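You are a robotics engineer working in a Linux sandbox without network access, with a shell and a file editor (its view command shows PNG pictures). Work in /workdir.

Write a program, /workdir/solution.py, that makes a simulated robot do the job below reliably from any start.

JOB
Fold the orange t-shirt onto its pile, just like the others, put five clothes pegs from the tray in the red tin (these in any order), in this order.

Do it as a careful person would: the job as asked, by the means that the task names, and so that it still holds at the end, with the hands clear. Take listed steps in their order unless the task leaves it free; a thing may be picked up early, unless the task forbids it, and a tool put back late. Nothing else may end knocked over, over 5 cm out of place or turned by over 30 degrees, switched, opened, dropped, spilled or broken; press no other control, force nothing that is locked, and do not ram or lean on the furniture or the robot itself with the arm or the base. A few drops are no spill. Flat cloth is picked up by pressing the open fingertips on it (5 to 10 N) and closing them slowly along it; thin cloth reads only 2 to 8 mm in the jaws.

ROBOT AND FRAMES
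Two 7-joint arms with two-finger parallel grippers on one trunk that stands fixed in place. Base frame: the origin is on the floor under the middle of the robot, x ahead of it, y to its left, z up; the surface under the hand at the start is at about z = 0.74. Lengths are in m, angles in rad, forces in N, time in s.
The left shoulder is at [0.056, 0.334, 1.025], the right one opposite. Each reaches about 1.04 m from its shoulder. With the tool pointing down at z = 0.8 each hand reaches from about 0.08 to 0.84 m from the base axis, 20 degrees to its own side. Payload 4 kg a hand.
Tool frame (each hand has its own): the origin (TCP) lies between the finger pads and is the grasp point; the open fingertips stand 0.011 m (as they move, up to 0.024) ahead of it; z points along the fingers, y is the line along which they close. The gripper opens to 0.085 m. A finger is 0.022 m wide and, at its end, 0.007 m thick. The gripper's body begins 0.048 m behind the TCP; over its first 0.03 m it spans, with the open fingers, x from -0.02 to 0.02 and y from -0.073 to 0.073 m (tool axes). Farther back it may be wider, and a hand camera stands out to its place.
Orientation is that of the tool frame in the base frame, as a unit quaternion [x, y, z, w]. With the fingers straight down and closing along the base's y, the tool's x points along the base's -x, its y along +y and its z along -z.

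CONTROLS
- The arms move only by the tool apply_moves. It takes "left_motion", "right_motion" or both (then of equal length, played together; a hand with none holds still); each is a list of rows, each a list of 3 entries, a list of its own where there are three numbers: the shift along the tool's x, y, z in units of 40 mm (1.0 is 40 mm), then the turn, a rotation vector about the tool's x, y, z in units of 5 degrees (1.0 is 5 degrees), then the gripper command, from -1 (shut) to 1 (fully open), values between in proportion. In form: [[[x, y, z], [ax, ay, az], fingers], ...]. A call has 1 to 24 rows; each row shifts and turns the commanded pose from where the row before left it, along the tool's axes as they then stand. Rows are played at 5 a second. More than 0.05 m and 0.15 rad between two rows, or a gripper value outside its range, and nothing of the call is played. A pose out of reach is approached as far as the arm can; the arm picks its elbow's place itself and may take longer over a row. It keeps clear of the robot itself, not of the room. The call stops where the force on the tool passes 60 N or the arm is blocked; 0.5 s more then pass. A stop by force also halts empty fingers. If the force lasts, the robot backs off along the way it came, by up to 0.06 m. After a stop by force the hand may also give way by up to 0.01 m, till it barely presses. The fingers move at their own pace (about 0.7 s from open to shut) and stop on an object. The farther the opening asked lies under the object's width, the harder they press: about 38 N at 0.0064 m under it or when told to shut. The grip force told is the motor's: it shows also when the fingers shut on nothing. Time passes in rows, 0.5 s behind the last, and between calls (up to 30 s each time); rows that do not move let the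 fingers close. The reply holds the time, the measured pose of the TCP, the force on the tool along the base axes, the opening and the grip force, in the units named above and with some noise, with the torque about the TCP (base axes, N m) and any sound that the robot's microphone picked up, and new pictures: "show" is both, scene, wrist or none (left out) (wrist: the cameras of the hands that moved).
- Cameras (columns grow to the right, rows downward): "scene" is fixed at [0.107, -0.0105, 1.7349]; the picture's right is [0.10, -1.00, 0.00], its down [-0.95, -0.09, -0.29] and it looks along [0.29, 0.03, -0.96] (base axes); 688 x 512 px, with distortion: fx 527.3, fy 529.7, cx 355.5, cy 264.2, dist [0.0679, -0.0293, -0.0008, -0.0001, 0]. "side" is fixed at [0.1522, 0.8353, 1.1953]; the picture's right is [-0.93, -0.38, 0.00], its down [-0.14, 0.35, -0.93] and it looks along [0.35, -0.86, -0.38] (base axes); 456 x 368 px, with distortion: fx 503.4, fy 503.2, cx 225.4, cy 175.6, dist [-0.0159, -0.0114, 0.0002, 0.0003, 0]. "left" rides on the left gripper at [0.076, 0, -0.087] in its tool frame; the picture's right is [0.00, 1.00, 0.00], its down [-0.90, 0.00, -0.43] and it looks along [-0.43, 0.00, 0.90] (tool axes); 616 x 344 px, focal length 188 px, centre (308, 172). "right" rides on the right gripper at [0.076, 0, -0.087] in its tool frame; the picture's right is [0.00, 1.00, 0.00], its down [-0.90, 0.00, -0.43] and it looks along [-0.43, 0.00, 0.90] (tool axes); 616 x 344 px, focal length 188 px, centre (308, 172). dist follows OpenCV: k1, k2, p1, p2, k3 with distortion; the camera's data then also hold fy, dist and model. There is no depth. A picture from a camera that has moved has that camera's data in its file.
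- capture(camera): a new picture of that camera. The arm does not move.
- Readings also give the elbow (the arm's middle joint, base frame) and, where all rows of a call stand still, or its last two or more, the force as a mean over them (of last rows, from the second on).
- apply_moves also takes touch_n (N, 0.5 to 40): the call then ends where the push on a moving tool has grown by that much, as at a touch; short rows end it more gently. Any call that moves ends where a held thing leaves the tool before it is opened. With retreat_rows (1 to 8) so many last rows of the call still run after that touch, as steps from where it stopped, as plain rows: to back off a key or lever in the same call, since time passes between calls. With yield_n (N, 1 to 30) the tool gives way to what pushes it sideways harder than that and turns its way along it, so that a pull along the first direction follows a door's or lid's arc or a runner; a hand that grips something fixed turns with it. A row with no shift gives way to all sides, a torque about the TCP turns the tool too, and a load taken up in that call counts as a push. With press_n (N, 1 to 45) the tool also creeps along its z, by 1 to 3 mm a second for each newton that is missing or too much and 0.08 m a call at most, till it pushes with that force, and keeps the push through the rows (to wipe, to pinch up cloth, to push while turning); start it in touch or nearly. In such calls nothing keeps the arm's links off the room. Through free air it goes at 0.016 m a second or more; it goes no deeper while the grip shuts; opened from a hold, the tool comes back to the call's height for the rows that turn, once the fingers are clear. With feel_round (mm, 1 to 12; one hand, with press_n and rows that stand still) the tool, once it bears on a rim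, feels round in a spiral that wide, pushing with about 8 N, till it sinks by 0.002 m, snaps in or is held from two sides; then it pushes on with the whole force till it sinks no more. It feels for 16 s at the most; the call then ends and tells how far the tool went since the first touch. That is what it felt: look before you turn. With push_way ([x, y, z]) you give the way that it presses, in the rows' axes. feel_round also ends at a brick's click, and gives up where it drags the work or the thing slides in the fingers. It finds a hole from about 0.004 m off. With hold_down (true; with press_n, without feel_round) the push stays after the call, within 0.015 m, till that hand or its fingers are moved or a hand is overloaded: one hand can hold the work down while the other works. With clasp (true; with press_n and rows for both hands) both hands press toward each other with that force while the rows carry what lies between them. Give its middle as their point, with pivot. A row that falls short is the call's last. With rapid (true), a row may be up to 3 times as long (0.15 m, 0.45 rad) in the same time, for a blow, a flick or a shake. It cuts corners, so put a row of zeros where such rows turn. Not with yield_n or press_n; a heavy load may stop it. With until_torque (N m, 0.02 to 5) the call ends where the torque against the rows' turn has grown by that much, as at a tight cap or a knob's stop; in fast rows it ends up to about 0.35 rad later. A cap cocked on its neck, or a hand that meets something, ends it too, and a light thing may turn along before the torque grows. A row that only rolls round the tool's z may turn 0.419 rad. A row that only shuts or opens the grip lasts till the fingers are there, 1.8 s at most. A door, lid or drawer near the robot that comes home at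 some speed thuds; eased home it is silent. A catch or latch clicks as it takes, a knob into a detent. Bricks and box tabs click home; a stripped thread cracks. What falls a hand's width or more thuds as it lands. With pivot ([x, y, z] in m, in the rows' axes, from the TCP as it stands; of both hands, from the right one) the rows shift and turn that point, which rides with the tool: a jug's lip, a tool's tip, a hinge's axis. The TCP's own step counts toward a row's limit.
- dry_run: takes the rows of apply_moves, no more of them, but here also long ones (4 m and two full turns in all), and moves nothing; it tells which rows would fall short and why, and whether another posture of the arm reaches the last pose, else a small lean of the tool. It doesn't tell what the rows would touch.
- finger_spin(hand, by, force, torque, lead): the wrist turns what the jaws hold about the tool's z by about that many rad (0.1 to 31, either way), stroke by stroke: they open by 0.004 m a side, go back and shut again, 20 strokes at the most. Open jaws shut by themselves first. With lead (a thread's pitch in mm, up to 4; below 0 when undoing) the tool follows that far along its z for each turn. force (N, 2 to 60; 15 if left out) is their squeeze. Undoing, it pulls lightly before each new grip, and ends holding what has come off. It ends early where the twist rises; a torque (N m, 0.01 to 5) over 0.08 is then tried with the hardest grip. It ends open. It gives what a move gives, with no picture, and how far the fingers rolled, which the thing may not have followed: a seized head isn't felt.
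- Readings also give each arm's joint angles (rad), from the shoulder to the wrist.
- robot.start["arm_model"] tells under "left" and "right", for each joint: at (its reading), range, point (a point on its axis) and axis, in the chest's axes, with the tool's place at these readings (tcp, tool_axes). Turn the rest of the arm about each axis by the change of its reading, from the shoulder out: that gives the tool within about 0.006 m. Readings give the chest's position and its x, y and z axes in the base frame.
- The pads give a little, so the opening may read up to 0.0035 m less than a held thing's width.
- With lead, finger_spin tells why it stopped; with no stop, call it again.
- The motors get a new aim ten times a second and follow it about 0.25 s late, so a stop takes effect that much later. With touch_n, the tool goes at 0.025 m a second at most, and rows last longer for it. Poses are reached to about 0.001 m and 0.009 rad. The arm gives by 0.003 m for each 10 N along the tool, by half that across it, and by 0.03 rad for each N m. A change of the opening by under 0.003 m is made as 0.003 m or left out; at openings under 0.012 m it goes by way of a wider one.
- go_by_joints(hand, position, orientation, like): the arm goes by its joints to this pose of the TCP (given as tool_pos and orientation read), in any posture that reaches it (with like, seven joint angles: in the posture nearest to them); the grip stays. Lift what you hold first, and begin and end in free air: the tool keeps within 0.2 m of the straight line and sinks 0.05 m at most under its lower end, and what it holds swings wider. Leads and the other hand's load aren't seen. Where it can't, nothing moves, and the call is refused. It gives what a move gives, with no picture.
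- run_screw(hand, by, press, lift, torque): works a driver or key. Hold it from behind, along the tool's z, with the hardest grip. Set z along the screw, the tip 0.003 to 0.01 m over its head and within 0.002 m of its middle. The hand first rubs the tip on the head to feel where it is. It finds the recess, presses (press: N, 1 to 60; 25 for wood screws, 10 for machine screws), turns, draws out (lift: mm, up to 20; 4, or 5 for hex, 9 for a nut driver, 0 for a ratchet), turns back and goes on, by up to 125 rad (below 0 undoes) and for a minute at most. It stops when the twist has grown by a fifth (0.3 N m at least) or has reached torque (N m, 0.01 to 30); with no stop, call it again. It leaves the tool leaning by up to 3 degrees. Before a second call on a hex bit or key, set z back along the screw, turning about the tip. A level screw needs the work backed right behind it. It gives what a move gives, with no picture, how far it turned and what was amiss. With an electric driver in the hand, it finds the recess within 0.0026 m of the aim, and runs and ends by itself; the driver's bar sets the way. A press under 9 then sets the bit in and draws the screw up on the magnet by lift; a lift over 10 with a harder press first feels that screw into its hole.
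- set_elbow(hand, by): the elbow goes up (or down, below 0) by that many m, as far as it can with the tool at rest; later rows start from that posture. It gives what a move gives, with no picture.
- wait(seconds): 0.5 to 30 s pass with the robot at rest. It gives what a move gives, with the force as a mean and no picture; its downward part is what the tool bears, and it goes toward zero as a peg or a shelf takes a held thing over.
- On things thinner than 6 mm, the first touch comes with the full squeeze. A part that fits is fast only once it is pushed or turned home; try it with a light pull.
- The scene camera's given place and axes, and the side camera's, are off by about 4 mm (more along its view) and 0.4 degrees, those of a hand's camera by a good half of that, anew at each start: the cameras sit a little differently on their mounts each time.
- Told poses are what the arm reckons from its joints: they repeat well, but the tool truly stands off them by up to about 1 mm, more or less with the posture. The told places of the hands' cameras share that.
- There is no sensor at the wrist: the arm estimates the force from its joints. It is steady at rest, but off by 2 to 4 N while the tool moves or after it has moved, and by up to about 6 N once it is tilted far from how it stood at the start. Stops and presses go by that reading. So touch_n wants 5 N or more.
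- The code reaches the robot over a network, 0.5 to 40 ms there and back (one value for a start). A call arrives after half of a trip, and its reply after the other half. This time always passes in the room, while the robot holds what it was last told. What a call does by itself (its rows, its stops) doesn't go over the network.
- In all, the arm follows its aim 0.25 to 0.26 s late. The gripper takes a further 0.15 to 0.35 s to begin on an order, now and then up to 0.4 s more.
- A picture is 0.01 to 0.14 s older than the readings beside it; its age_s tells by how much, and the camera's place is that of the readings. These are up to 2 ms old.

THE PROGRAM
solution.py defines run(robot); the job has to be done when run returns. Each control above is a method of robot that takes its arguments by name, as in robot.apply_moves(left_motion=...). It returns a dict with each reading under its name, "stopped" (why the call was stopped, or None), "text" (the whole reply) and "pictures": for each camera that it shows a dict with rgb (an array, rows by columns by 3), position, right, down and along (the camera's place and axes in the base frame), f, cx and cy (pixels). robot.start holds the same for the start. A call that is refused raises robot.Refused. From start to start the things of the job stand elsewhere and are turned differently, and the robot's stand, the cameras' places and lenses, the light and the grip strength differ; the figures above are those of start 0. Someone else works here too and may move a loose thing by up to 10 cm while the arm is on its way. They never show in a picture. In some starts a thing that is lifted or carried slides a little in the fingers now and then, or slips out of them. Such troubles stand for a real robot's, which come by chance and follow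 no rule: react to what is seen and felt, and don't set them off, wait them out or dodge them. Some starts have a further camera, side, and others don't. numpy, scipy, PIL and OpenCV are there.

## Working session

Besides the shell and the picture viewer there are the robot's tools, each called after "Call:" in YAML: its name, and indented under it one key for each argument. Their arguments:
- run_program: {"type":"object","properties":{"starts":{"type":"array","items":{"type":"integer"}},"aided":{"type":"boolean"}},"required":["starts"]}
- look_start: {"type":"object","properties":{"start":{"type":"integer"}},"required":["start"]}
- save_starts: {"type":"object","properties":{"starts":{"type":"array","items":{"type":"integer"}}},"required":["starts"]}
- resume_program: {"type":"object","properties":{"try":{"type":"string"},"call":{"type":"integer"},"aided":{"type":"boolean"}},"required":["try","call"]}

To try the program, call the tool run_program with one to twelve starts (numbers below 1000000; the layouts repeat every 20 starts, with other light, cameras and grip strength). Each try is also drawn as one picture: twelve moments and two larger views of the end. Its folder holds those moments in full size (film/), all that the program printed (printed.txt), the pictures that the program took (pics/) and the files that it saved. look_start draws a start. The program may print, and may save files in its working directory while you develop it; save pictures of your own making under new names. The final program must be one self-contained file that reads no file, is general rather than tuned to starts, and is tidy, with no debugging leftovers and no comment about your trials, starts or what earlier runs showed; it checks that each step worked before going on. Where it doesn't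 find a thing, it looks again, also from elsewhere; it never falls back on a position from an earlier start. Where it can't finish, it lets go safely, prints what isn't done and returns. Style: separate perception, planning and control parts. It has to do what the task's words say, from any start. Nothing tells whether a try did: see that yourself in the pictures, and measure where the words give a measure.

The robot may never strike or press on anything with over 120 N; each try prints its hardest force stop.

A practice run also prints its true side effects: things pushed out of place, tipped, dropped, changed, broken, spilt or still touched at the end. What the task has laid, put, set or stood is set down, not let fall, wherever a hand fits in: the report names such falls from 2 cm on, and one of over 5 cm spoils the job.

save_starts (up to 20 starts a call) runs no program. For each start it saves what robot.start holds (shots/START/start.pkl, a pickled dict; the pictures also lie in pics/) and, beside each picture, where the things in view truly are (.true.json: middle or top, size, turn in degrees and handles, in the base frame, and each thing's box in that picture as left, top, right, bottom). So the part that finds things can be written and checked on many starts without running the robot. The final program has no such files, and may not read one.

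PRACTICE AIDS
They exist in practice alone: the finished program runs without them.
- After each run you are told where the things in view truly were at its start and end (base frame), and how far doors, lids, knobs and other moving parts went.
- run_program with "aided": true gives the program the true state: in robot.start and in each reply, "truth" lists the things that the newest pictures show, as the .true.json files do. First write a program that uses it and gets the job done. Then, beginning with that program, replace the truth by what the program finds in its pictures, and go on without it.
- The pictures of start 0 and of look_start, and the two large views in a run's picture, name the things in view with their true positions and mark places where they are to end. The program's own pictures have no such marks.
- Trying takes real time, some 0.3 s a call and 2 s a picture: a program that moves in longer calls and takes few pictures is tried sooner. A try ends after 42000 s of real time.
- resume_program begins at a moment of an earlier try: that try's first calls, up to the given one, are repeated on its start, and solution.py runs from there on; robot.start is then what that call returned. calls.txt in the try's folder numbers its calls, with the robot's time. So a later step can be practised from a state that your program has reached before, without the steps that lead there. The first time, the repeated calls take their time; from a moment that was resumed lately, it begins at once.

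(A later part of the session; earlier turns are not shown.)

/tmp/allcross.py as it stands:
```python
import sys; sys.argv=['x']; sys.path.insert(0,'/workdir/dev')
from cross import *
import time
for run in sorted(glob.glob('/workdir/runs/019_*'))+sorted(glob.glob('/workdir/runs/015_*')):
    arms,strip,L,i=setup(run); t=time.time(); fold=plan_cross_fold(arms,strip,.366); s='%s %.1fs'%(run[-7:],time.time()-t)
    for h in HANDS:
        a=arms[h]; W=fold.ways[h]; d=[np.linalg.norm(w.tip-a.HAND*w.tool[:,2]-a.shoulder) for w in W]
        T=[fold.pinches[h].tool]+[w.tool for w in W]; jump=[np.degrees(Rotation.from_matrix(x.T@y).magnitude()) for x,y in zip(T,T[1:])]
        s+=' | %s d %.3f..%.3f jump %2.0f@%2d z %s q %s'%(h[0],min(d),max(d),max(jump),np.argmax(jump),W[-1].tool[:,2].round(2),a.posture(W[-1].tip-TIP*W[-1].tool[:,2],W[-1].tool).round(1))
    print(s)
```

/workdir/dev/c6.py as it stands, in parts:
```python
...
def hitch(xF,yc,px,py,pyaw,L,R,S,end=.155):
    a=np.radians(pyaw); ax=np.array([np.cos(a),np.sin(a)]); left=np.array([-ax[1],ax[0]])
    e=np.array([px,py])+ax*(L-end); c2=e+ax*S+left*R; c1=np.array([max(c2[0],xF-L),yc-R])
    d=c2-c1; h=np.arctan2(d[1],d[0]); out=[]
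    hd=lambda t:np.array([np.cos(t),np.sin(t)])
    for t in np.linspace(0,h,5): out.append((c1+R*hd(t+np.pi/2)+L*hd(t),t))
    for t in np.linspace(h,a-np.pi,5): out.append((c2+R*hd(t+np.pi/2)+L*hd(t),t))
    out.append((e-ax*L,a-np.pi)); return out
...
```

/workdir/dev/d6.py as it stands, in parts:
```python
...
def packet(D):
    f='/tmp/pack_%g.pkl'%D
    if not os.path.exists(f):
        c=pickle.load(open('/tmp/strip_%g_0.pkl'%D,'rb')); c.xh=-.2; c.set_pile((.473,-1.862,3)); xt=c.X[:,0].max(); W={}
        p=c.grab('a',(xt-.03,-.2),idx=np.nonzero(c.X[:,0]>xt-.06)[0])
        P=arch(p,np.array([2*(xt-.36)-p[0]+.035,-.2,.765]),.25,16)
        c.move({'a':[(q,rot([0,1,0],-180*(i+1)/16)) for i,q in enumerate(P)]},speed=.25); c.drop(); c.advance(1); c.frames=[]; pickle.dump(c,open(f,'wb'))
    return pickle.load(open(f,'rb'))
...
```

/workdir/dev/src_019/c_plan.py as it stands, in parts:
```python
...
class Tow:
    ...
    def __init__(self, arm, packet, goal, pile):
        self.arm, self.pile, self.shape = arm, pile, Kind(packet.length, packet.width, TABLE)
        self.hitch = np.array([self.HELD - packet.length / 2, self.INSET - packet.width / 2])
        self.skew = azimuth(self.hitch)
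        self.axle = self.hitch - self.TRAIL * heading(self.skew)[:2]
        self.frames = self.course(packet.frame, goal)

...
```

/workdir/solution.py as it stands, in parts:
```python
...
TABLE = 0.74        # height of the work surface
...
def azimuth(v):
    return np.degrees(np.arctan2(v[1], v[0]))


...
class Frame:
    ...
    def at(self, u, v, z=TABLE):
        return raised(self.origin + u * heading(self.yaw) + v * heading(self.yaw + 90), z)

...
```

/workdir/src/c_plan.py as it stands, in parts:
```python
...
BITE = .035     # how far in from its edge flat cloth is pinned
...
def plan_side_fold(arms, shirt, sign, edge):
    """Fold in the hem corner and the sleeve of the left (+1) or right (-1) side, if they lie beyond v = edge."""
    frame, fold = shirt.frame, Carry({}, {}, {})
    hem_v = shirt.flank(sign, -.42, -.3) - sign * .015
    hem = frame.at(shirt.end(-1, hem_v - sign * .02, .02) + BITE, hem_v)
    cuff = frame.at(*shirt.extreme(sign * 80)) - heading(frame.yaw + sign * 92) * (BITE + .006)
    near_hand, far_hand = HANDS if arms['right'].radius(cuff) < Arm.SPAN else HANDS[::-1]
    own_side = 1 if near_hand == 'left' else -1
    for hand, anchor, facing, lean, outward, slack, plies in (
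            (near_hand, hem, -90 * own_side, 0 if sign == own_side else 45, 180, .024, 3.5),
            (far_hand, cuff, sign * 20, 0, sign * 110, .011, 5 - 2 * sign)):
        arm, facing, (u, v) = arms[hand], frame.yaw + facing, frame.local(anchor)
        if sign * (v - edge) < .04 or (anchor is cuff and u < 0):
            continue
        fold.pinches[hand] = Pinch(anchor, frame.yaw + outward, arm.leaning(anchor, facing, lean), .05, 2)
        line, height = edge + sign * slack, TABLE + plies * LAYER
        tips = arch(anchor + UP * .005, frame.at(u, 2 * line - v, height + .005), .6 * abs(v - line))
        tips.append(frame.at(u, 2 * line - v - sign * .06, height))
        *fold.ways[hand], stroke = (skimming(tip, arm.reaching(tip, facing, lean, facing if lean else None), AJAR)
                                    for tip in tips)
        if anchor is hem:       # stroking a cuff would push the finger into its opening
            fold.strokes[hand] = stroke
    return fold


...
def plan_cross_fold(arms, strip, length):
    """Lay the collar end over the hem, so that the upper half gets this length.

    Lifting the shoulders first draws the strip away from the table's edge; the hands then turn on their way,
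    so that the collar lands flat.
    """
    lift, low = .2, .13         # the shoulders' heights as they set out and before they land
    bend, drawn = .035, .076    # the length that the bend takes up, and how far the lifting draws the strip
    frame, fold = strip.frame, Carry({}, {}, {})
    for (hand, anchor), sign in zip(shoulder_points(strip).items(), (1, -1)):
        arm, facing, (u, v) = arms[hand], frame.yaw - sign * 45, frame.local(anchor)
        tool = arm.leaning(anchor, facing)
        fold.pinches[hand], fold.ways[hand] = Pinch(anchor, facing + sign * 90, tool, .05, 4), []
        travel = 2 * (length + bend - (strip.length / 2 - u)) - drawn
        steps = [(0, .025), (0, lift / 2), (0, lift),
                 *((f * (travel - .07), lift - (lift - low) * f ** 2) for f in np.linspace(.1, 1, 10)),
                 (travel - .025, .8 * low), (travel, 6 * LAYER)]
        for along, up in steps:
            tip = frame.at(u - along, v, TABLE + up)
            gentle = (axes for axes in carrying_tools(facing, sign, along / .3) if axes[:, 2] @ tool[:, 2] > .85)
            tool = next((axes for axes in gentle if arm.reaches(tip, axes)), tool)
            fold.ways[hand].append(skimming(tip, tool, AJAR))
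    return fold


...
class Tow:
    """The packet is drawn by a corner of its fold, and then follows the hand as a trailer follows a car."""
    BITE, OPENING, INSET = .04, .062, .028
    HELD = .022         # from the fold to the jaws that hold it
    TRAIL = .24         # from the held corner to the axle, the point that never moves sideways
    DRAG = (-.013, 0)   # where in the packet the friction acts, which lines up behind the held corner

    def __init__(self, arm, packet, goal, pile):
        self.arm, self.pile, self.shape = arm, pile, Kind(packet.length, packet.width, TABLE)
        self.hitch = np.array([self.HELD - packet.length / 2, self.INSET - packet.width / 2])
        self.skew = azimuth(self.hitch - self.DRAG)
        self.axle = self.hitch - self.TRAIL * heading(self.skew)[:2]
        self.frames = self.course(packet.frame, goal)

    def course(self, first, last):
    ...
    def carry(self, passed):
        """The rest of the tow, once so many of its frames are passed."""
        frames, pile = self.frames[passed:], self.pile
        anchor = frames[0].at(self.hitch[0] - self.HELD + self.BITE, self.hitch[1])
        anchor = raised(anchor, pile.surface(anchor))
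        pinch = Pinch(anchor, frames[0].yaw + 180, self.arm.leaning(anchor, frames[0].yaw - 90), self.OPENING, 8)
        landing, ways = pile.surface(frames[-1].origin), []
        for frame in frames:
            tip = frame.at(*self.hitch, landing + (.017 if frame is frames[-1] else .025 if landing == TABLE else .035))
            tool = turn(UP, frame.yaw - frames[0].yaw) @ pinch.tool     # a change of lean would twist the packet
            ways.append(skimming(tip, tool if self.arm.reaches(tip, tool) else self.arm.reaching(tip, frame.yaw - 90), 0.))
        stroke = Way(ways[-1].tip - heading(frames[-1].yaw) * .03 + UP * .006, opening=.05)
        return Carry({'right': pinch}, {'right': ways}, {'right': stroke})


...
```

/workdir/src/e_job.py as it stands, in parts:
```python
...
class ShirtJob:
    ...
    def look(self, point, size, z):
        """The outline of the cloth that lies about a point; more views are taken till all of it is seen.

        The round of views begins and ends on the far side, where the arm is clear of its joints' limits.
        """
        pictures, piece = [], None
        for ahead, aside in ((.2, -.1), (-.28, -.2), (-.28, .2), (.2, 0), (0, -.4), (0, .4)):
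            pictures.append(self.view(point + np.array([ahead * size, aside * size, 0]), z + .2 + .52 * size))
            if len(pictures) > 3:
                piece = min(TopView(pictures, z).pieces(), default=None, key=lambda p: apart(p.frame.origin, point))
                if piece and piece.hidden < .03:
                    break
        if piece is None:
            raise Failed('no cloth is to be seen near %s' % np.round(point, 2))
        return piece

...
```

View /tmp/a.jpg

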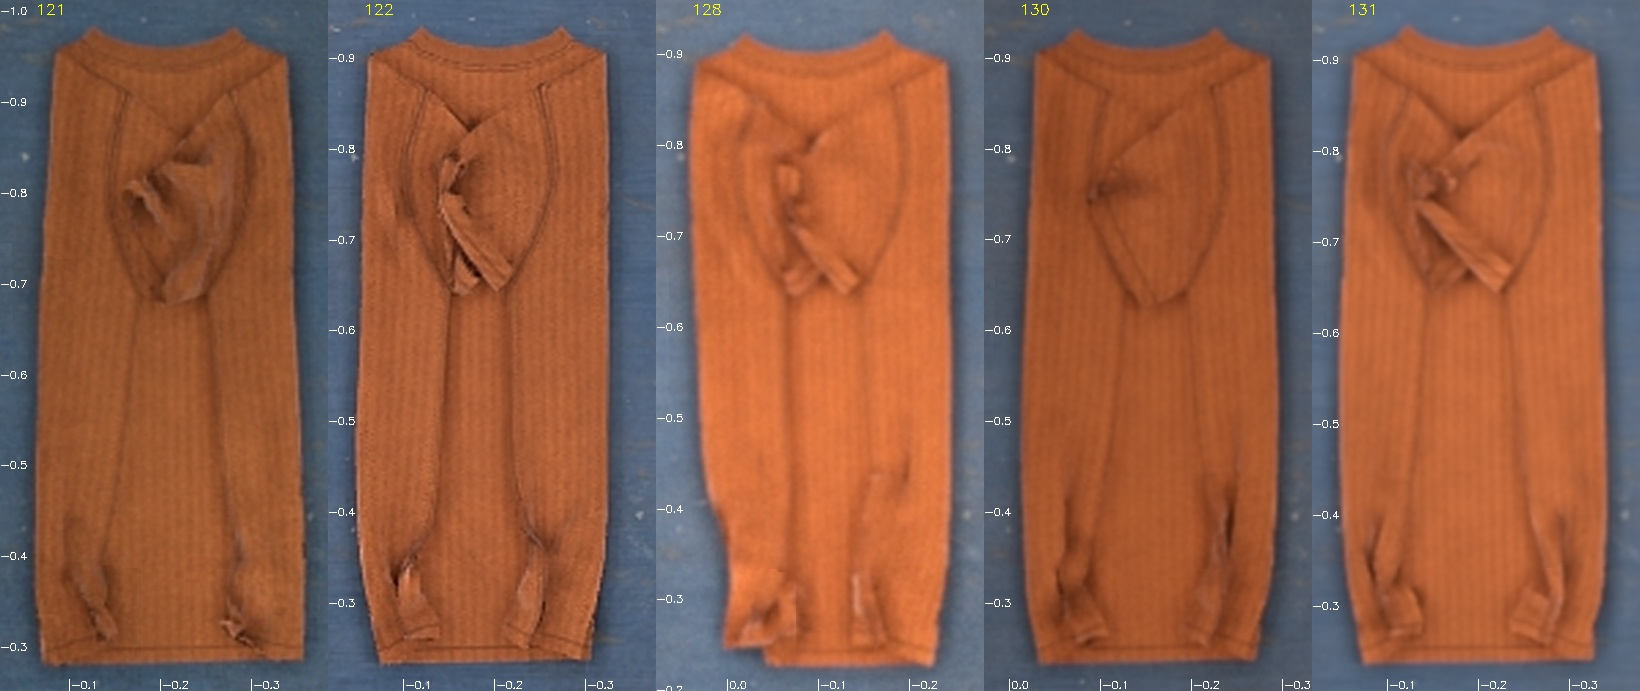

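```bash
cd /workdir; python3 - <<'E'
p='src/c_plan.py'; s=open(p).read()
def rep(a,b):
    global s
    assert s.count(a)==1,a; s=s.replace(a,b)
rep("180, .024, 3.5)","180, .019, 3.5)")
rep('''    bend, drawn = .035, .076    # the length that the bend takes up, and how far the lifting draws the strip
''','''    bend, drawn = .03, .076     # the length that the bend takes up, and how far the lifting draws the strip
    creep = .006                # how far the lower half will creep sideways when the packet is towed
''')
rep("tip = frame.at(u - along, v, TABLE + up)","tip = frame.at(u - along, v - creep * along / travel, TABLE + up)")
rep('''    BITE, OPENING, INSET = .04, .062, .028
    HELD = .022         # from the fold to the jaws that hold it
''','''    OPENING = .062
    PIN = (.04, .028)   # from the fold and from the flank to where the corner is pinned
    HELD = .024         # from either to the jaws, once they hold the corner
''')
rep('''    DRAG = (-.013, 0)   # where in the packet the friction acts, which lines up behind the held corner
''','')
rep("self.hitch = np.array([self.HELD - packet.length / 2, self.INSET - packet.width / 2])","self.hitch = self.HELD - np.array([packet.length, packet.width]) / 2")
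rep("azimuth(self.hitch - self.DRAG)","azimuth(self.hitch)")
rep("frames[0].at(self.hitch[0] - self.HELD + self.BITE, self.hitch[1])","frames[0].at(*self.hitch - self.HELD + self.PIN)")
open(p,'w').write(s)
E
dev/build.sh; diff dev/solution_021.py solution.py; grep -n "INSET\|self.BITE\|DRAG" solution.py; cp solution.py dev/solution_022.py; python3 /tmp/allcross.py | awk '{print $1,$6,$8,$9}' | sort -k2 | head -3;  python3 dev/fake.py 8 6 2>&1 | grep -v "d=0.7"
```

```text
404c404
<             (near_hand, hem, -90 * own_side, 0 if sign == own_side else 45, 180, .024, 3.5),
---
>             (near_hand, hem, -90 * own_side, 0 if sign == own_side else 45, 180, .019, 3.5),
457c457,458
<     bend, drawn = .035, .076    # the length that the bend takes up, and how far the lifting draws the strip
---
>     bend, drawn = .03, .076     # the length that the bend takes up, and how far the lifting draws the strip
>     creep = .006                # how far the lower half will creep sideways when the packet is towed
468c469
<             tip = frame.at(u - along, v, TABLE + up)
---
>             tip = frame.at(u - along, v - creep * along / travel, TABLE + up)
510,511c511,513
<     BITE, OPENING, INSET = .04, .062, .028
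<     HELD = .022         # from the fold to the jaws that hold it
---
>     OPENING = .062
>     PIN = (.04, .028)   # from the fold and from the flank to where the corner is pinned
>     HELD = .024         # from either to the jaws, once they hold the corner
513d514
<     DRAG = (-.013, 0)   # where in the packet the friction acts, which lines up behind the held corner
517,518c518,519
<         self.hitch = np.array([self.HELD - packet.length / 2, self.INSET - packet.width / 2])
<         self.skew = azimuth(self.hitch - self.DRAG)
---
>         self.hitch = self.HELD - np.array([packet.length, packet.width]) / 2
>         self.skew = azimuth(self.hitch)
546c547
<         anchor = frames[0].at(self.hitch[0] - self.HELD + self.BITE, self.hitch[1])
---
>         anchor = frames[0].at(*self.hitch - self.HELD + self.PIN)
start60 0.291..0.715 12@ 3
start85 0.291..0.716 12@ 3
start92 0.292..0.714 12@ 3
Not done: put the pegs in the tin (the red tin was not found).
8 right t=88 d=0.270 [ 0.35 -0.25  0.88] travel
8 right t=88 d=0.257 [ 0.36 -0.24  0.89] travel
8 right t=88 d=0.248 [ 0.38 -0.23  0.91] travel
8 right t=88 d=0.244 [ 0.39 -0.22  0.92] travel
8 right t=88 d=0.247 [ 0.4  -0.21  0.93] travel
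8 right t=89 d=0.257 [ 0.42 -0.2   0.94] travel
Not done: put the pegs in the tin (the red tin was not found).
```

```bash
cd /workdir; sed -i 's/((.2, -.1), (-.28, -.2), (-.28, .2), (.2, 0), (0, -.4)/((.2, 0), (-.28, -.2), (-.28, .2), (.2, -.1), (0, -.4)/' src/e_job.py; dev/build.sh; grep -n "(.2, 0)" solution.py; cp solution.py dev/solution_022.py; python3 dev/fake.py 8 16 2>&1 | grep -v "d=0.7"
```

```text
773:        for ahead, aside in ((.2, 0), (-.28, -.2), (-.28, .2), (.2, -.1), (0, -.4), (0, .4)):
8 right t=89 d=0.265 [ 0.35 -0.24  0.88] travel
8 right t=89 d=0.251 [ 0.36 -0.23  0.89] travel
8 right t=89 d=0.242 [ 0.38 -0.22  0.91] travel
8 right t=90 d=0.239 [ 0.39 -0.21  0.92] travel
8 right t=90 d=0.243 [ 0.4  -0.19  0.93] travel
8 right t=90 d=0.255 [ 0.42 -0.18  0.94] travel
Not done: put the pegs in the tin (the red tin was not found).
Not done: put the pegs in the tin (the red tin was not found).
```

```bash
cd /workdir; sed -i 's/((.2, 0), (-.28, -.2), (-.28, .2), (.2, -.1), (0, -.4)/((.2, -.1), (-.28, -.2), (-.28, .2), (.2, 0), (0, -.4)/' src/e_job.py; dev/build.sh; cp solution.py dev/solution_022.py; diff dev/solution_021.py solution.py | grep -c '^>' ; grep -n "(.2, 0)" solution.py
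```

```text
10
773:        for ahead, aside in ((.2, -.1), (-.28, -.2), (-.28, .2), (.2, 0), (0, -.4), (0, .4)):
```

Call:
run_program:
  starts: [140,141,143,146,147,148,151,154,155,159]

```text
start 140: the program ran to its end; ended at 342 s after 192 calls; force stops 0; side effects: none; picture: runs/022_start140/film.png
truly, at the start (base frame, m): orange t-shirt middle [0.6, -0.2, 0.742], its own corners (two of the hem, then the upper outer ends) [[0.233, -0.449, 0.742], [0.233, 0.049, 0.742], [0.782, 0.162, 0.741], [0.782, -0.562, 0.741]], the middle of its top edge [0.913, -0.2, 0.742], 100% lying open; clothes peg middle [0.431, 0.166, 0.752], turned -70.0 degrees; peg tin top [0.295, 0.132, 0.744], turned -82.0 degrees; clothes peg middle [0.545, 0.201, 0.752], turned -68.0 degrees; clothes peg middle [0.584, 0.213, 0.752], turned -76.0 degrees; clothes peg middle [0.469, 0.178, 0.752], turned -77.0 degrees; clothes peg middle [0.507, 0.19, 0.752], turned -71.0 degrees; tray middle [0.507, 0.19, 0.748], turned -73.0 degrees; red tin middle [0.295, 0.132, 0.762], turned -82.0 degrees
truly, at the end (base frame, m): orange t-shirt middle [0.459, -0.663, 0.791], its own corners (two of the hem, then the upper outer ends) [[0.571, -0.6, 0.792], [0.573, -0.713, 0.79], [0.518, -0.614, 0.801], [0.488, -0.637, 0.785]], the middle of its top edge [0.651, -0.676, 0.781], 30% lying open; clothes peg middle [0.264, 0.118, 0.752], turned -79.0 degrees; peg tin top [0.295, 0.132, 0.744], turned -82.0 degrees; clothes peg middle [0.33, 0.13, 0.752], turned -81.0 degrees; clothes peg middle [0.296, 0.127, 0.752], turned -80.0 degrees; clothes peg middle [0.306, 0.113, 0.768], turned 9.0 degrees; clothes peg middle [0.3, 0.15, 0.768], turned 9.0 degrees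; tray middle [0.507, 0.189, 0.748], turned -73.0 degrees; folded orange t-shirt middle [0.472, -0.662, 0.769], turned -87.0 degrees; folded orange t-shirt middle [0.467, -0.668, 0.75], turned -89.0 degrees; red tin middle [0.295, 0.132, 0.762], turned -82.0 degrees

start 141: the program ran to its end; ended at 382 s after 215 calls; force stops 0; side effects: none; picture: runs/022_start141/film.png
truly, at the start (base frame, m): orange t-shirt middle [0.65, -0.2, 0.742], its own corners (two of the hem, then the upper outer ends) [[0.283, -0.449, 0.742], [0.283, 0.049, 0.742], [0.832, 0.162, 0.741], [0.832, -0.562, 0.741]], the middle of its top edge [0.963, -0.2, 0.742], 100% lying open; clothes peg middle [0.505, 0.19, 0.752], turned -84.0 degrees; peg tin top [0.358, 0.191, 0.744], turned -63.0 degrees; clothes peg middle [0.625, 0.197, 0.752], turned -82.0 degrees; clothes peg middle [0.665, 0.199, 0.752], turned -90.0 degrees; clothes peg middle [0.585, 0.195, 0.752], turned -85.0 degrees; clothes peg middle [0.545, 0.192, 0.752], turned -91.0 degrees; red tin middle [0.358, 0.191, 0.762], turned -63.0 degrees; tray middle [0.585, 0.195, 0.748], turned -87.0 degrees
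truly, at the end (base frame, m): orange t-shirt middle [0.44, -0.628, 0.792], its own corners (two of the hem, then the upper outer ends) [[0.567, -0.596, 0.786], [0.549, -0.732, 0.792], [0.491, -0.598, 0.794], [0.415, -0.558, 0.797]], the middle of its top edge [0.625, -0.651, 0.781], 29% lying open; clothes peg middle [0.325, 0.17, 0.752], turned -62.0 degrees; peg tin top [0.355, 0.19, 0.744], turned -63.0 degrees; clothes peg middle [0.386, 0.201, 0.752], turned -63.0 degrees; clothes peg middle [0.356, 0.186, 0.752], turned -64.0 degrees; clothes peg middle [0.369, 0.175, 0.768], turned 26.0 degrees; clothes peg middle [0.351, 0.206, 0.768], turned 27.0 degrees; folded orange t-shirt middle [0.461, -0.624, 0.769], turned -90.0 degrees; tray middle [0.586, 0.195, 0.748], turned -87.0 degrees; red tin middle [0.355, 0.19, 0.762], turned -63.0 degrees; folded orange t-shirt middle [0.455, -0.63, 0.75], turned -93.0 degrees

start 143: the program ran to its end; ended at 362 s after 203 calls; force stops 0; side effects: none; picture: runs/022_start143/film.png
truly, at the start (base frame, m): orange t-shirt middle [0.65, -0.25, 0.742], its own corners (two of the hem, then the upper outer ends) [[0.283, -0.499, 0.742], [0.283, -0.001, 0.742], [0.832, 0.112, 0.741], [0.832, -0.612, 0.741]], the middle of its top edge [0.963, -0.25, 0.742], 100% lying open; clothes peg middle [0.602, 0.12, 0.752], turned -93.0 degrees; peg tin top [0.347, 0.129, 0.744], turned -86.0 degrees; clothes peg middle [0.562, 0.125, 0.752], turned -96.0 degrees; clothes peg middle [0.522, 0.131, 0.752], turned -102.0 degrees; clothes peg middle [0.483, 0.136, 0.752], turned -95.0 degrees; clothes peg middle [0.641, 0.115, 0.752], turned -101.0 degrees; tray middle [0.562, 0.125, 0.748],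 turned -98.0 degrees; red tin middle [0.347, 0.129, 0.762], turned -86.0 degrees
truly, at the end (base frame, m): orange t-shirt middle [0.514, -0.757, 0.793], its own corners (two of the hem, then the upper outer ends) [[0.632, -0.684, 0.797], [0.625, -0.809, 0.789], [0.537, -0.728, 0.784], [0.507, -0.698, 0.797]], the middle of its top edge [0.701, -0.773, 0.781], 28% lying open; clothes peg middle [0.31, 0.123, 0.752], turned -87.0 degrees; peg tin top [0.346, 0.129, 0.744], turned -86.0 degrees; clothes peg middle [0.377, 0.128, 0.752], turned -88.0 degrees; clothes peg middle [0.344, 0.123, 0.752], turned -88.0 degrees; clothes peg middle [0.351, 0.11, 0.768], turned 3.0 degrees; clothes peg middle [0.35, 0.145, 0.768], turned 3.0 degrees; folded orange t-shirt middle [0.536, -0.751, 0.769], turned -85.0 degrees; folded orange t-shirt middle [0.531, -0.758, 0.75], turned -88.0 degrees; tray middle [0.561, 0.125, 0.748], turned -98.0 degrees; red tin middle [0.346, 0.129, 0.762], turned -86.0 degrees

start 146: the program ran to its end; ended at 348 s after 202 calls; force stops 0; side effects: none; picture: runs/022_start146/film.png
truly, at the start (base frame, m): orange t-shirt middle [0.7, -0.1, 0.742], its own corners (two of the hem, then the upper outer ends) [[0.333, -0.349, 0.742], [0.333, 0.149, 0.742], [0.882, 0.262, 0.741], [0.882, -0.462, 0.741]], the middle of its top edge [1.013, -0.1, 0.742], 100% lying open; clothes peg middle [0.556, 0.224, 0.752], turned -97.0 degrees; peg tin top [0.387, 0.238, 0.744], turned -99.0 degrees; clothes peg middle [0.596, 0.221, 0.752], turned -91.0 degrees; clothes peg middle [0.516, 0.226, 0.752], turned -90.0 degrees; clothes peg middle [0.676, 0.217, 0.752], turned -96.0 degrees; clothes peg middle [0.636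, 0.219, 0.752], turned -88.0 degrees; red tin middle [0.387, 0.238, 0.762], turned -99.0 degrees; tray middle [0.596, 0.221, 0.748], turned -93.0 degrees
truly, at the end (base frame, m): orange t-shirt middle [0.544, -0.609, 0.792], its own corners (two of the hem, then the upper outer ends) [[0.652, -0.527, 0.789], [0.671, -0.659, 0.79], [0.577, -0.557, 0.785], [0.498, -0.543, 0.797]], the middle of its top edge [0.73, -0.57, 0.781], 30% lying open; clothes peg middle [0.35, 0.237, 0.752], turned -99.0 degrees; peg tin top [0.385, 0.238, 0.744], turned -99.0 degrees; clothes peg middle [0.417, 0.231, 0.752], turned -99.0 degrees; clothes peg middle [0.384, 0.235, 0.752], turned -100.0 degrees; clothes peg middle [0.386, 0.218, 0.768], turned -10.0 degrees; clothes peg middle [0.393, 0.254, 0.768], turned -9.0 degrees; red tin middle [0.385, 0.238, 0.762], turned -99.0 degrees; tray middle [0.596, 0.221, 0.748], turned -93.0 degrees; folded orange t-shirt middle [0.561, -0.604, 0.769], turned -75.0 degrees

start 147: the program ran to its end; ended at 354 s after 201 calls; force stops 0; side effects: none; picture: runs/022_start147/film.png
truly, at the start (base frame, m): orange t-shirt middle [0.65, -0.2, 0.742], its own corners (two of the hem, then the upper outer ends) [[0.283, -0.449, 0.742], [0.283, 0.049, 0.742], [0.832, 0.162, 0.741], [0.832, -0.562, 0.741]], the middle of its top edge [0.963, -0.2, 0.742], 100% lying open; clothes peg middle [0.629, 0.166, 0.752], turned -99.0 degrees; peg tin top [0.341, 0.159, 0.744], turned -105.0 degrees; clothes peg middle [0.469, 0.183, 0.752], turned -93.0 degrees; clothes peg middle [0.509, 0.178, 0.752], turned -100.0 degrees; clothes peg middle [0.549, 0.174, 0.752], turned -94.0 degrees; clothes peg middle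 [0.589, 0.17, 0.752], turned -91.0 degrees; tray middle [0.549, 0.174, 0.748], turned -96.0 degrees; red tin middle [0.341, 0.159, 0.762], turned -105.0 degrees
truly, at the end (base frame, m): orange t-shirt middle [0.46, -0.668, 0.792], its own corners (two of the hem, then the upper outer ends) [[0.562, -0.623, 0.792], [0.581, -0.705, 0.793], [0.487, -0.629, 0.784], [0.423, -0.58, 0.798]], the middle of its top edge [0.648, -0.661, 0.781], 29% lying open; clothes peg middle [0.31, 0.162, 0.752], turned -105.0 degrees; peg tin top [0.343, 0.158, 0.744], turned -105.0 degrees; clothes peg middle [0.375, 0.143, 0.752], turned -104.0 degrees; clothes peg middle [0.343, 0.152, 0.752], turned -105.0 degrees; clothes peg middle [0.343, 0.141, 0.768], turned -15.0 degrees; clothes peg middle [0.353, 0.176, 0.768], turned -15.0 degrees; folded orange t-shirt middle [0.48, -0.661, 0.769], turned -79.0 degrees; tray middle [0.549, 0.174, 0.748], turned -96.0 degrees; red tin middle [0.343, 0.158, 0.762], turned -105.0 degrees

start 148: the program ran to its end; ended at 341 s after 199 calls; force stops 0; side effects: none; picture: runs/022_start148/film.png
truly, at the start (base frame, m): orange t-shirt middle [0.6, -0.1, 0.742], its own corners (two of the hem, then the upper outer ends) [[0.233, -0.349, 0.742], [0.233, 0.149, 0.742], [0.782, 0.262, 0.741], [0.782, -0.462, 0.741]], the middle of its top edge [0.913, -0.1, 0.742], 100% lying open; clothes peg middle [0.609, 0.31, 0.752], turned -82.0 degrees; peg tin top [0.291, 0.273, 0.744], turned -106.0 degrees; clothes peg middle [0.492, 0.288, 0.752], turned -83.0 degrees; clothes peg middle [0.57, 0.303, 0.752], turned -74.0 degrees; clothes peg middle [0.452, 0.28, 0.752], turned -76.0 degrees; clothes peg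 middle [0.531, 0.295, 0.752], turned -77.0 degrees; tray middle [0.531, 0.295, 0.748], turned -79.0 degrees; red tin middle [0.291, 0.273, 0.762], turned -106.0 degrees
truly, at the end (base frame, m): orange t-shirt middle [0.431, -0.537, 0.792], its own corners (two of the hem, then the upper outer ends) [[0.546, -0.502, 0.788], [0.543, -0.59, 0.794], [0.463, -0.493, 0.792], [0.438, -0.525, 0.785]], the middle of its top edge [0.623, -0.549, 0.781], 30% lying open; clothes peg middle [0.264, 0.276, 0.752], turned -104.0 degrees; peg tin top [0.295, 0.272, 0.744], turned -106.0 degrees; clothes peg middle [0.322, 0.262, 0.752], turned -105.0 degrees; clothes peg middle [0.292, 0.267, 0.752], turned -105.0 degrees; clothes peg middle [0.298, 0.252, 0.768], turned -15.0 degrees; clothes peg middle [0.31, 0.286, 0.768], turned -18.0 degrees; tray middle [0.531, 0.295, 0.748], turned -79.0 degrees; folded orange t-shirt middle [0.446, -0.543, 0.769], turned -87.0 degrees; red tin middle [0.295, 0.272, 0.762], turned -106.0 degrees; folded orange t-shirt middle [0.44, -0.549, 0.75], turned -90.0 degrees

start 151: the program ran to its end; ended at 345 s after 192 calls; force stops 0; side effects: none; picture: runs/022_start151/film.png
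truly, at the start (base frame, m): orange t-shirt middle [0.6, -0.2, 0.742], its own corners (two of the hem, then the upper outer ends) [[0.233, -0.449, 0.742], [0.233, 0.049, 0.742], [0.782, 0.162, 0.741], [0.782, -0.562, 0.741]], the middle of its top edge [0.913, -0.2, 0.742], 100% lying open; clothes peg middle [0.538, 0.182, 0.752], turned -89.0 degrees; peg tin top [0.294, 0.151, 0.744], turned -74.0 degrees; clothes peg middle [0.578, 0.179, 0.752], turned -97.0 degrees; clothes peg middle [0.459, 0.187, 0.752], turned -98.0 degrees; clothes peg middle [0.498, 0.184, 0.752], turned -92.0 degrees; clothes peg middle [0.419, 0.19, 0.752], turned -91.0 degrees; tray middle [0.498, 0.184, 0.748], turned -94.0 degrees; red tin middle [0.294, 0.151, 0.762], turned -74.0 degrees
truly, at the end (base frame, m): orange t-shirt middle [0.403, -0.655, 0.792], its own corners (two of the hem, then the upper outer ends) [[0.51, -0.612, 0.806], [0.514, -0.714, 0.789], [0.452, -0.621, 0.801], [0.413, -0.594, 0.794]], the middle of its top edge [0.588, -0.688, 0.781], 29% lying open; clothes peg middle [0.264, 0.132, 0.752], turned -71.0 degrees; peg tin top [0.294, 0.151, 0.744], turned -74.0 degrees; clothes peg middle [0.328, 0.152, 0.752], turned -74.0 degrees; clothes peg middle [0.296, 0.142, 0.752], turned -75.0 degrees; clothes peg middle [0.306, 0.135, 0.768], turned 16.0 degrees; clothes peg middle [0.297, 0.168, 0.768], turned 14.0 degrees; tray middle [0.498, 0.184, 0.748], turned -94.0 degrees; folded orange t-shirt middle [0.424, -0.666, 0.769], turned -95.0 degrees; folded orange t-shirt middle [0.418, -0.672, 0.75], turned -97.0 degrees; red tin middle [0.294, 0.151, 0.762], turned -74.0 degrees

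start 154: the program ran to its end; ended at 367 s after 204 calls; force stops 0; side effects: none; picture: runs/022_start154/film.png
truly, at the start (base frame, m): orange t-shirt middle [0.7, -0.2, 0.742], its own corners (two of the hem, then the upper outer ends) [[0.333, -0.449, 0.742], [0.333, 0.049, 0.742], [0.882, 0.162, 0.741], [0.882, -0.562, 0.741]], the middle of its top edge [1.013, -0.2, 0.742], 100% lying open; clothes peg middle [0.649, 0.16, 0.752], turned -87.0 degrees; peg tin top [0.399, 0.134, 0.744], turned -91.0 degrees; clothes peg middle [0.569, 0.163, 0.752], turned -96.0 degrees; clothes peg middle [0.688, 0.158, 0.752], turned -95.0 degrees; clothes peg middle [0.529, 0.165, 0.752], turned -89.0 degrees; clothes peg middle [0.609, 0.161, 0.752], turned -90.0 degrees; red tin middle [0.399, 0.134, 0.762], turned -91.0 degrees; tray middle [0.609, 0.161, 0.748], turned -92.0 degrees
truly, at the end (base frame, m): orange t-shirt middle [0.529, -0.689, 0.792], its own corners (two of the hem, then the upper outer ends) [[0.637, -0.618, 0.793], [0.646, -0.729, 0.79], [0.546, -0.691, 0.793], [0.481, -0.598, 0.801]], the middle of its top edge [0.715, -0.663, 0.781], 28% lying open; clothes peg middle [0.366, 0.126, 0.752], turned -89.0 degrees; peg tin top [0.399, 0.134, 0.744], turned -91.0 degrees; clothes peg middle [0.432, 0.126, 0.752], turned -92.0 degrees; clothes peg middle [0.399, 0.126, 0.752], turned -90.0 degrees; clothes peg middle [0.406, 0.115, 0.768], turned -1.0 degrees; clothes peg middle [0.405, 0.15, 0.768], turned 1.0 degrees; folded orange t-shirt middle [0.548, -0.689, 0.769], turned -80.0 degrees; folded orange t-shirt middle [0.544, -0.695, 0.75], turned -83.0 degrees; red tin middle [0.399, 0.134, 0.762], turned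 -91.0 degrees; tray middle [0.608, 0.161, 0.748], turned -92.0 degrees

start 155: the program ran to its end; ended at 328 s after 190 calls; force stops 0; side effects: none; picture: runs/022_start155/film.png
truly, at the start (base frame, m): orange t-shirt middle [0.6, -0.15, 0.742], its own corners (two of the hem, then the upper outer ends) [[0.233, -0.399, 0.742], [0.233, 0.099, 0.742], [0.782, 0.212, 0.741], [0.782, -0.512, 0.741]], the middle of its top edge [0.913, -0.15, 0.742], 100% lying open; clothes peg middle [0.602, 0.236, 0.752], turned -93.0 degrees; peg tin top [0.303, 0.204, 0.744], turned -114.0 degrees; clothes peg middle [0.482, 0.236, 0.752], turned -94.0 degrees; clothes peg middle [0.562, 0.236, 0.752], turned -85.0 degrees; clothes peg middle [0.522, 0.236, 0.752], turned -88.0 degrees; clothes peg middle [0.442, 0.236, 0.752], turned -87.0 degrees; tray middle [0.522, 0.236, 0.748], turned -90.0 degrees; red tin middle [0.303, 0.204, 0.762], turned -114.0 degrees
truly, at the end (base frame, m): orange t-shirt middle [0.472, -0.653, 0.792], its own corners (two of the hem, then the upper outer ends) [[0.574, -0.572, 0.792], [0.594, -0.657, 0.79], [0.48, -0.687, 0.787], [0.437, -0.591, 0.789]], the middle of its top edge [0.664, -0.639, 0.781], 29% lying open; clothes peg middle [0.268, 0.209, 0.752], turned -111.0 degrees; peg tin top [0.303, 0.204, 0.744], turned -114.0 degrees; clothes peg middle [0.33, 0.184, 0.752], turned -115.0 degrees; clothes peg middle [0.299, 0.197, 0.752], turned -114.0 degrees; clothes peg middle [0.304, 0.184, 0.768], turned -24.0 degrees; clothes peg middle [0.324, 0.214, 0.768], turned -24.0 degrees; tray middle [0.521, 0.236, 0.748], turned -90.0 degrees; folded orange t-shirt middle [0.504, -0.659, 0.769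], turned -80.0 degrees; folded orange t-shirt middle [0.5, -0.666, 0.75], turned -83.0 degrees; red tin middle [0.303, 0.204, 0.762], turned -114.0 degrees

start 159: the program ran to its end; ended at 361 s after 201 calls; force stops 0; side effects: none; picture: runs/022_start159/film.png
truly, at the start (base frame, m): orange t-shirt middle [0.7, -0.2, 0.742], its own corners (two of the hem, then the upper outer ends) [[0.333, -0.449, 0.742], [0.333, 0.049, 0.742], [0.882, 0.162, 0.741], [0.882, -0.562, 0.741]], the middle of its top edge [1.013, -0.2, 0.742], 100% lying open; clothes peg middle [0.589, 0.192, 0.752], turned -102.0 degrees; peg tin top [0.426, 0.162, 0.744], turned -92.0 degrees; clothes peg middle [0.668, 0.181, 0.752], turned -93.0 degrees; clothes peg middle [0.629, 0.187, 0.752], turned -96.0 degrees; clothes peg middle [0.55, 0.198, 0.752], turned -95.0 degrees; clothes peg middle [0.708, 0.175, 0.752], turned -101.0 degrees; red tin middle [0.426, 0.162, 0.762], turned -92.0 degrees; tray middle [0.629, 0.187, 0.748], turned -98.0 degrees
truly, at the end (base frame, m): orange t-shirt middle [0.505, -0.668, 0.792], its own corners (two of the hem, then the upper outer ends) [[0.637, -0.614, 0.795], [0.602, -0.766, 0.789], [0.568, -0.625, 0.8], [0.495, -0.592, 0.798]], the middle of its top edge [0.694, -0.695, 0.781], 30% lying open; clothes peg middle [0.391, 0.157, 0.752], turned -93.0 degrees; peg tin top [0.425, 0.162, 0.744], turned -92.0 degrees; clothes peg middle [0.458, 0.152, 0.752], turned -95.0 degrees; clothes peg middle [0.425, 0.159, 0.752], turned -93.0 degrees; clothes peg middle [0.43, 0.142, 0.768], turned -4.0 degrees; clothes peg middle [0.433, 0.177, 0.768], turned -3.0 degrees; folded orange t-shirt middle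 [0.52, -0.666, 0.769], turned -91.0 degrees; red tin middle [0.425, 0.162, 0.762], turned -92.0 degrees; folded orange t-shirt middle [0.514, -0.671, 0.75], turned -94.0 degrees; tray middle [0.63, 0.186, 0.748], turned -99.0 degrees
```

```bash
cd /workdir; cat runs/022_*/printed.txt | head; python3 dev/final.py 022 .00105; cmp solution.py dev/solution_022.py && echo same
```

```text
140 pics 35 outward mm: left [12, 10, -2] right [10, 10, 8] fold [-2, -6, 0] collar end [15, 16, 22] size 0.384 x 0.305 vs pile 0.363 x 0.287
141 pics 40 outward mm: left [6, 6, -4] right [10, 12, 10] fold [0, -2, 6] collar end [10, 8, 16] size 0.376 x 0.300 vs pile 0.360 x 0.284
143 pics 39 outward mm: left [3, 1, -6] right [9, 11, 10] fold [-6, -2, 8] collar end [4, 9, 14] size 0.380 x 0.297 vs pile 0.362 x 0.287
146 pics 39 outward mm: left [2, 10, -1] right [8, 7, 1] fold [-5, -2, 4] collar end [15, 9, 11] size 0.378 x 0.298 vs pile 0.360 x 0.285
147 pics 39 outward mm: left [8, 3, -3] right [12, 12, 14] fold [-4, -2, 8] collar end [14, 9, 15] size 0.382 x 0.305 vs pile 0.361 x 0.287
148 pics 35 outward mm: left [16, 10, 1] right [8, 2, 0] fold [-4, -5, -1] collar end [14, 14, 16] size 0.378 x 0.301 vs pile 0.363 x 0.289
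151 pics 35 outward mm: left [6, 14, 8] right [0, -1, -1] fold [7, 3, 4] collar end [8, 2, 2] size 0.377 x 0.300 vs pile 0.364 x 0.290
154 pics 39 outward mm: left [2, -1, 2] right [5, 4, 1] fold [1, -2, 0] collar end [8, 5, 10] size 0.373 x 0.289 vs pile 0.362 x 0.286
155 pics 35 outward mm: left [9, 15, 11] right [3, -2, -4] fold [8, 5, 10] collar end [2, -1, 0] size 0.377 x 0.297 vs pile 0.362 x 0.288
159 pics 39 outward mm: left [4, 8, -2] right [8, 12, 10] fold [-6, -4, 8] collar end [22, 16, 20] size 0.389 x 0.307 vs pile 0.364 x 0.289
same
```

View /tmp/a.jpg

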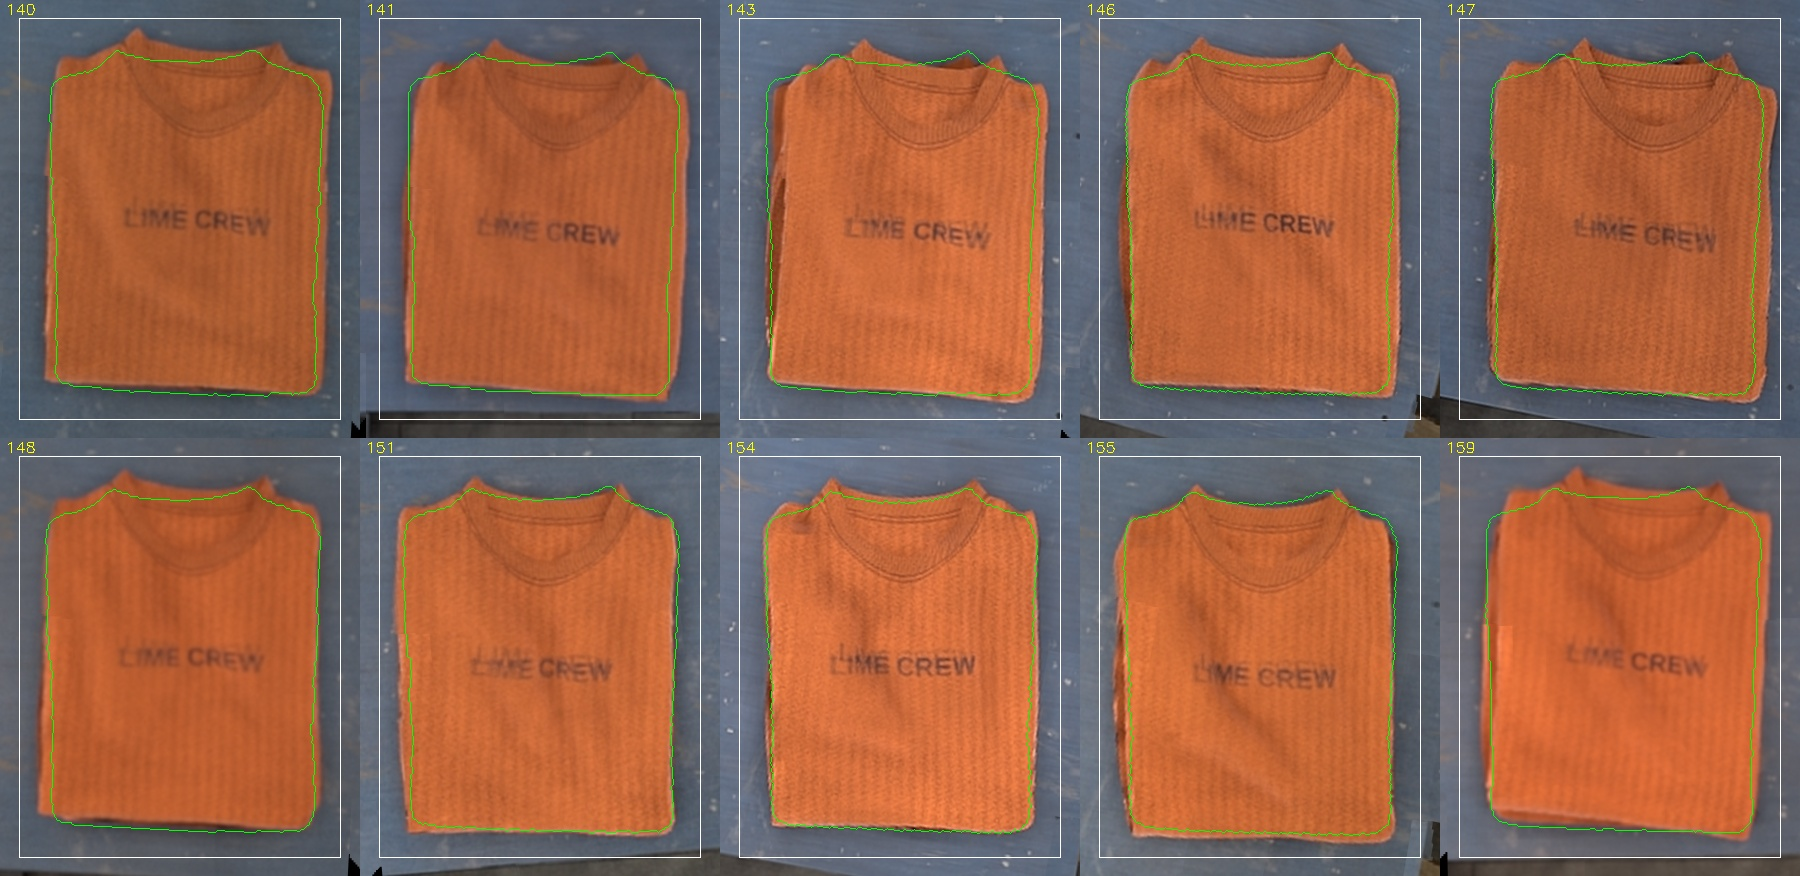

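```bash
cd /workdir && cmp solution.py dev/solution_022.py && echo same && python3 -c "import ast;ast.parse(open('solution.py').read());print('parses')" && wc -l solution.py && grep -nE "open\(|pickle|truth|imwrite|np\.save|np\.load|start [0-9]" solution.py; ls -d runs/022_*; ls runs/022_start143; for d in runs/022_*; do echo "$d: $(wc -c < $d/printed.txt)"; done
```

```text
same
parses
979 solution.py
runs/022_start140
runs/022_start141
runs/022_start143
runs/022_start146
runs/022_start147
runs/022_start148
runs/022_start151
runs/022_start154
runs/022_start155
runs/022_start159
calls.txt
film
film.png
pics
printed.txt
solution.py
runs/022_start140: 0
runs/022_start141: 0
runs/022_start143: 0
runs/022_start146: 0
runs/022_start147: 0
runs/022_start148: 0
runs/022_start151: 0
runs/022_start154: 0
runs/022_start155: 0
runs/022_start159: 0
```

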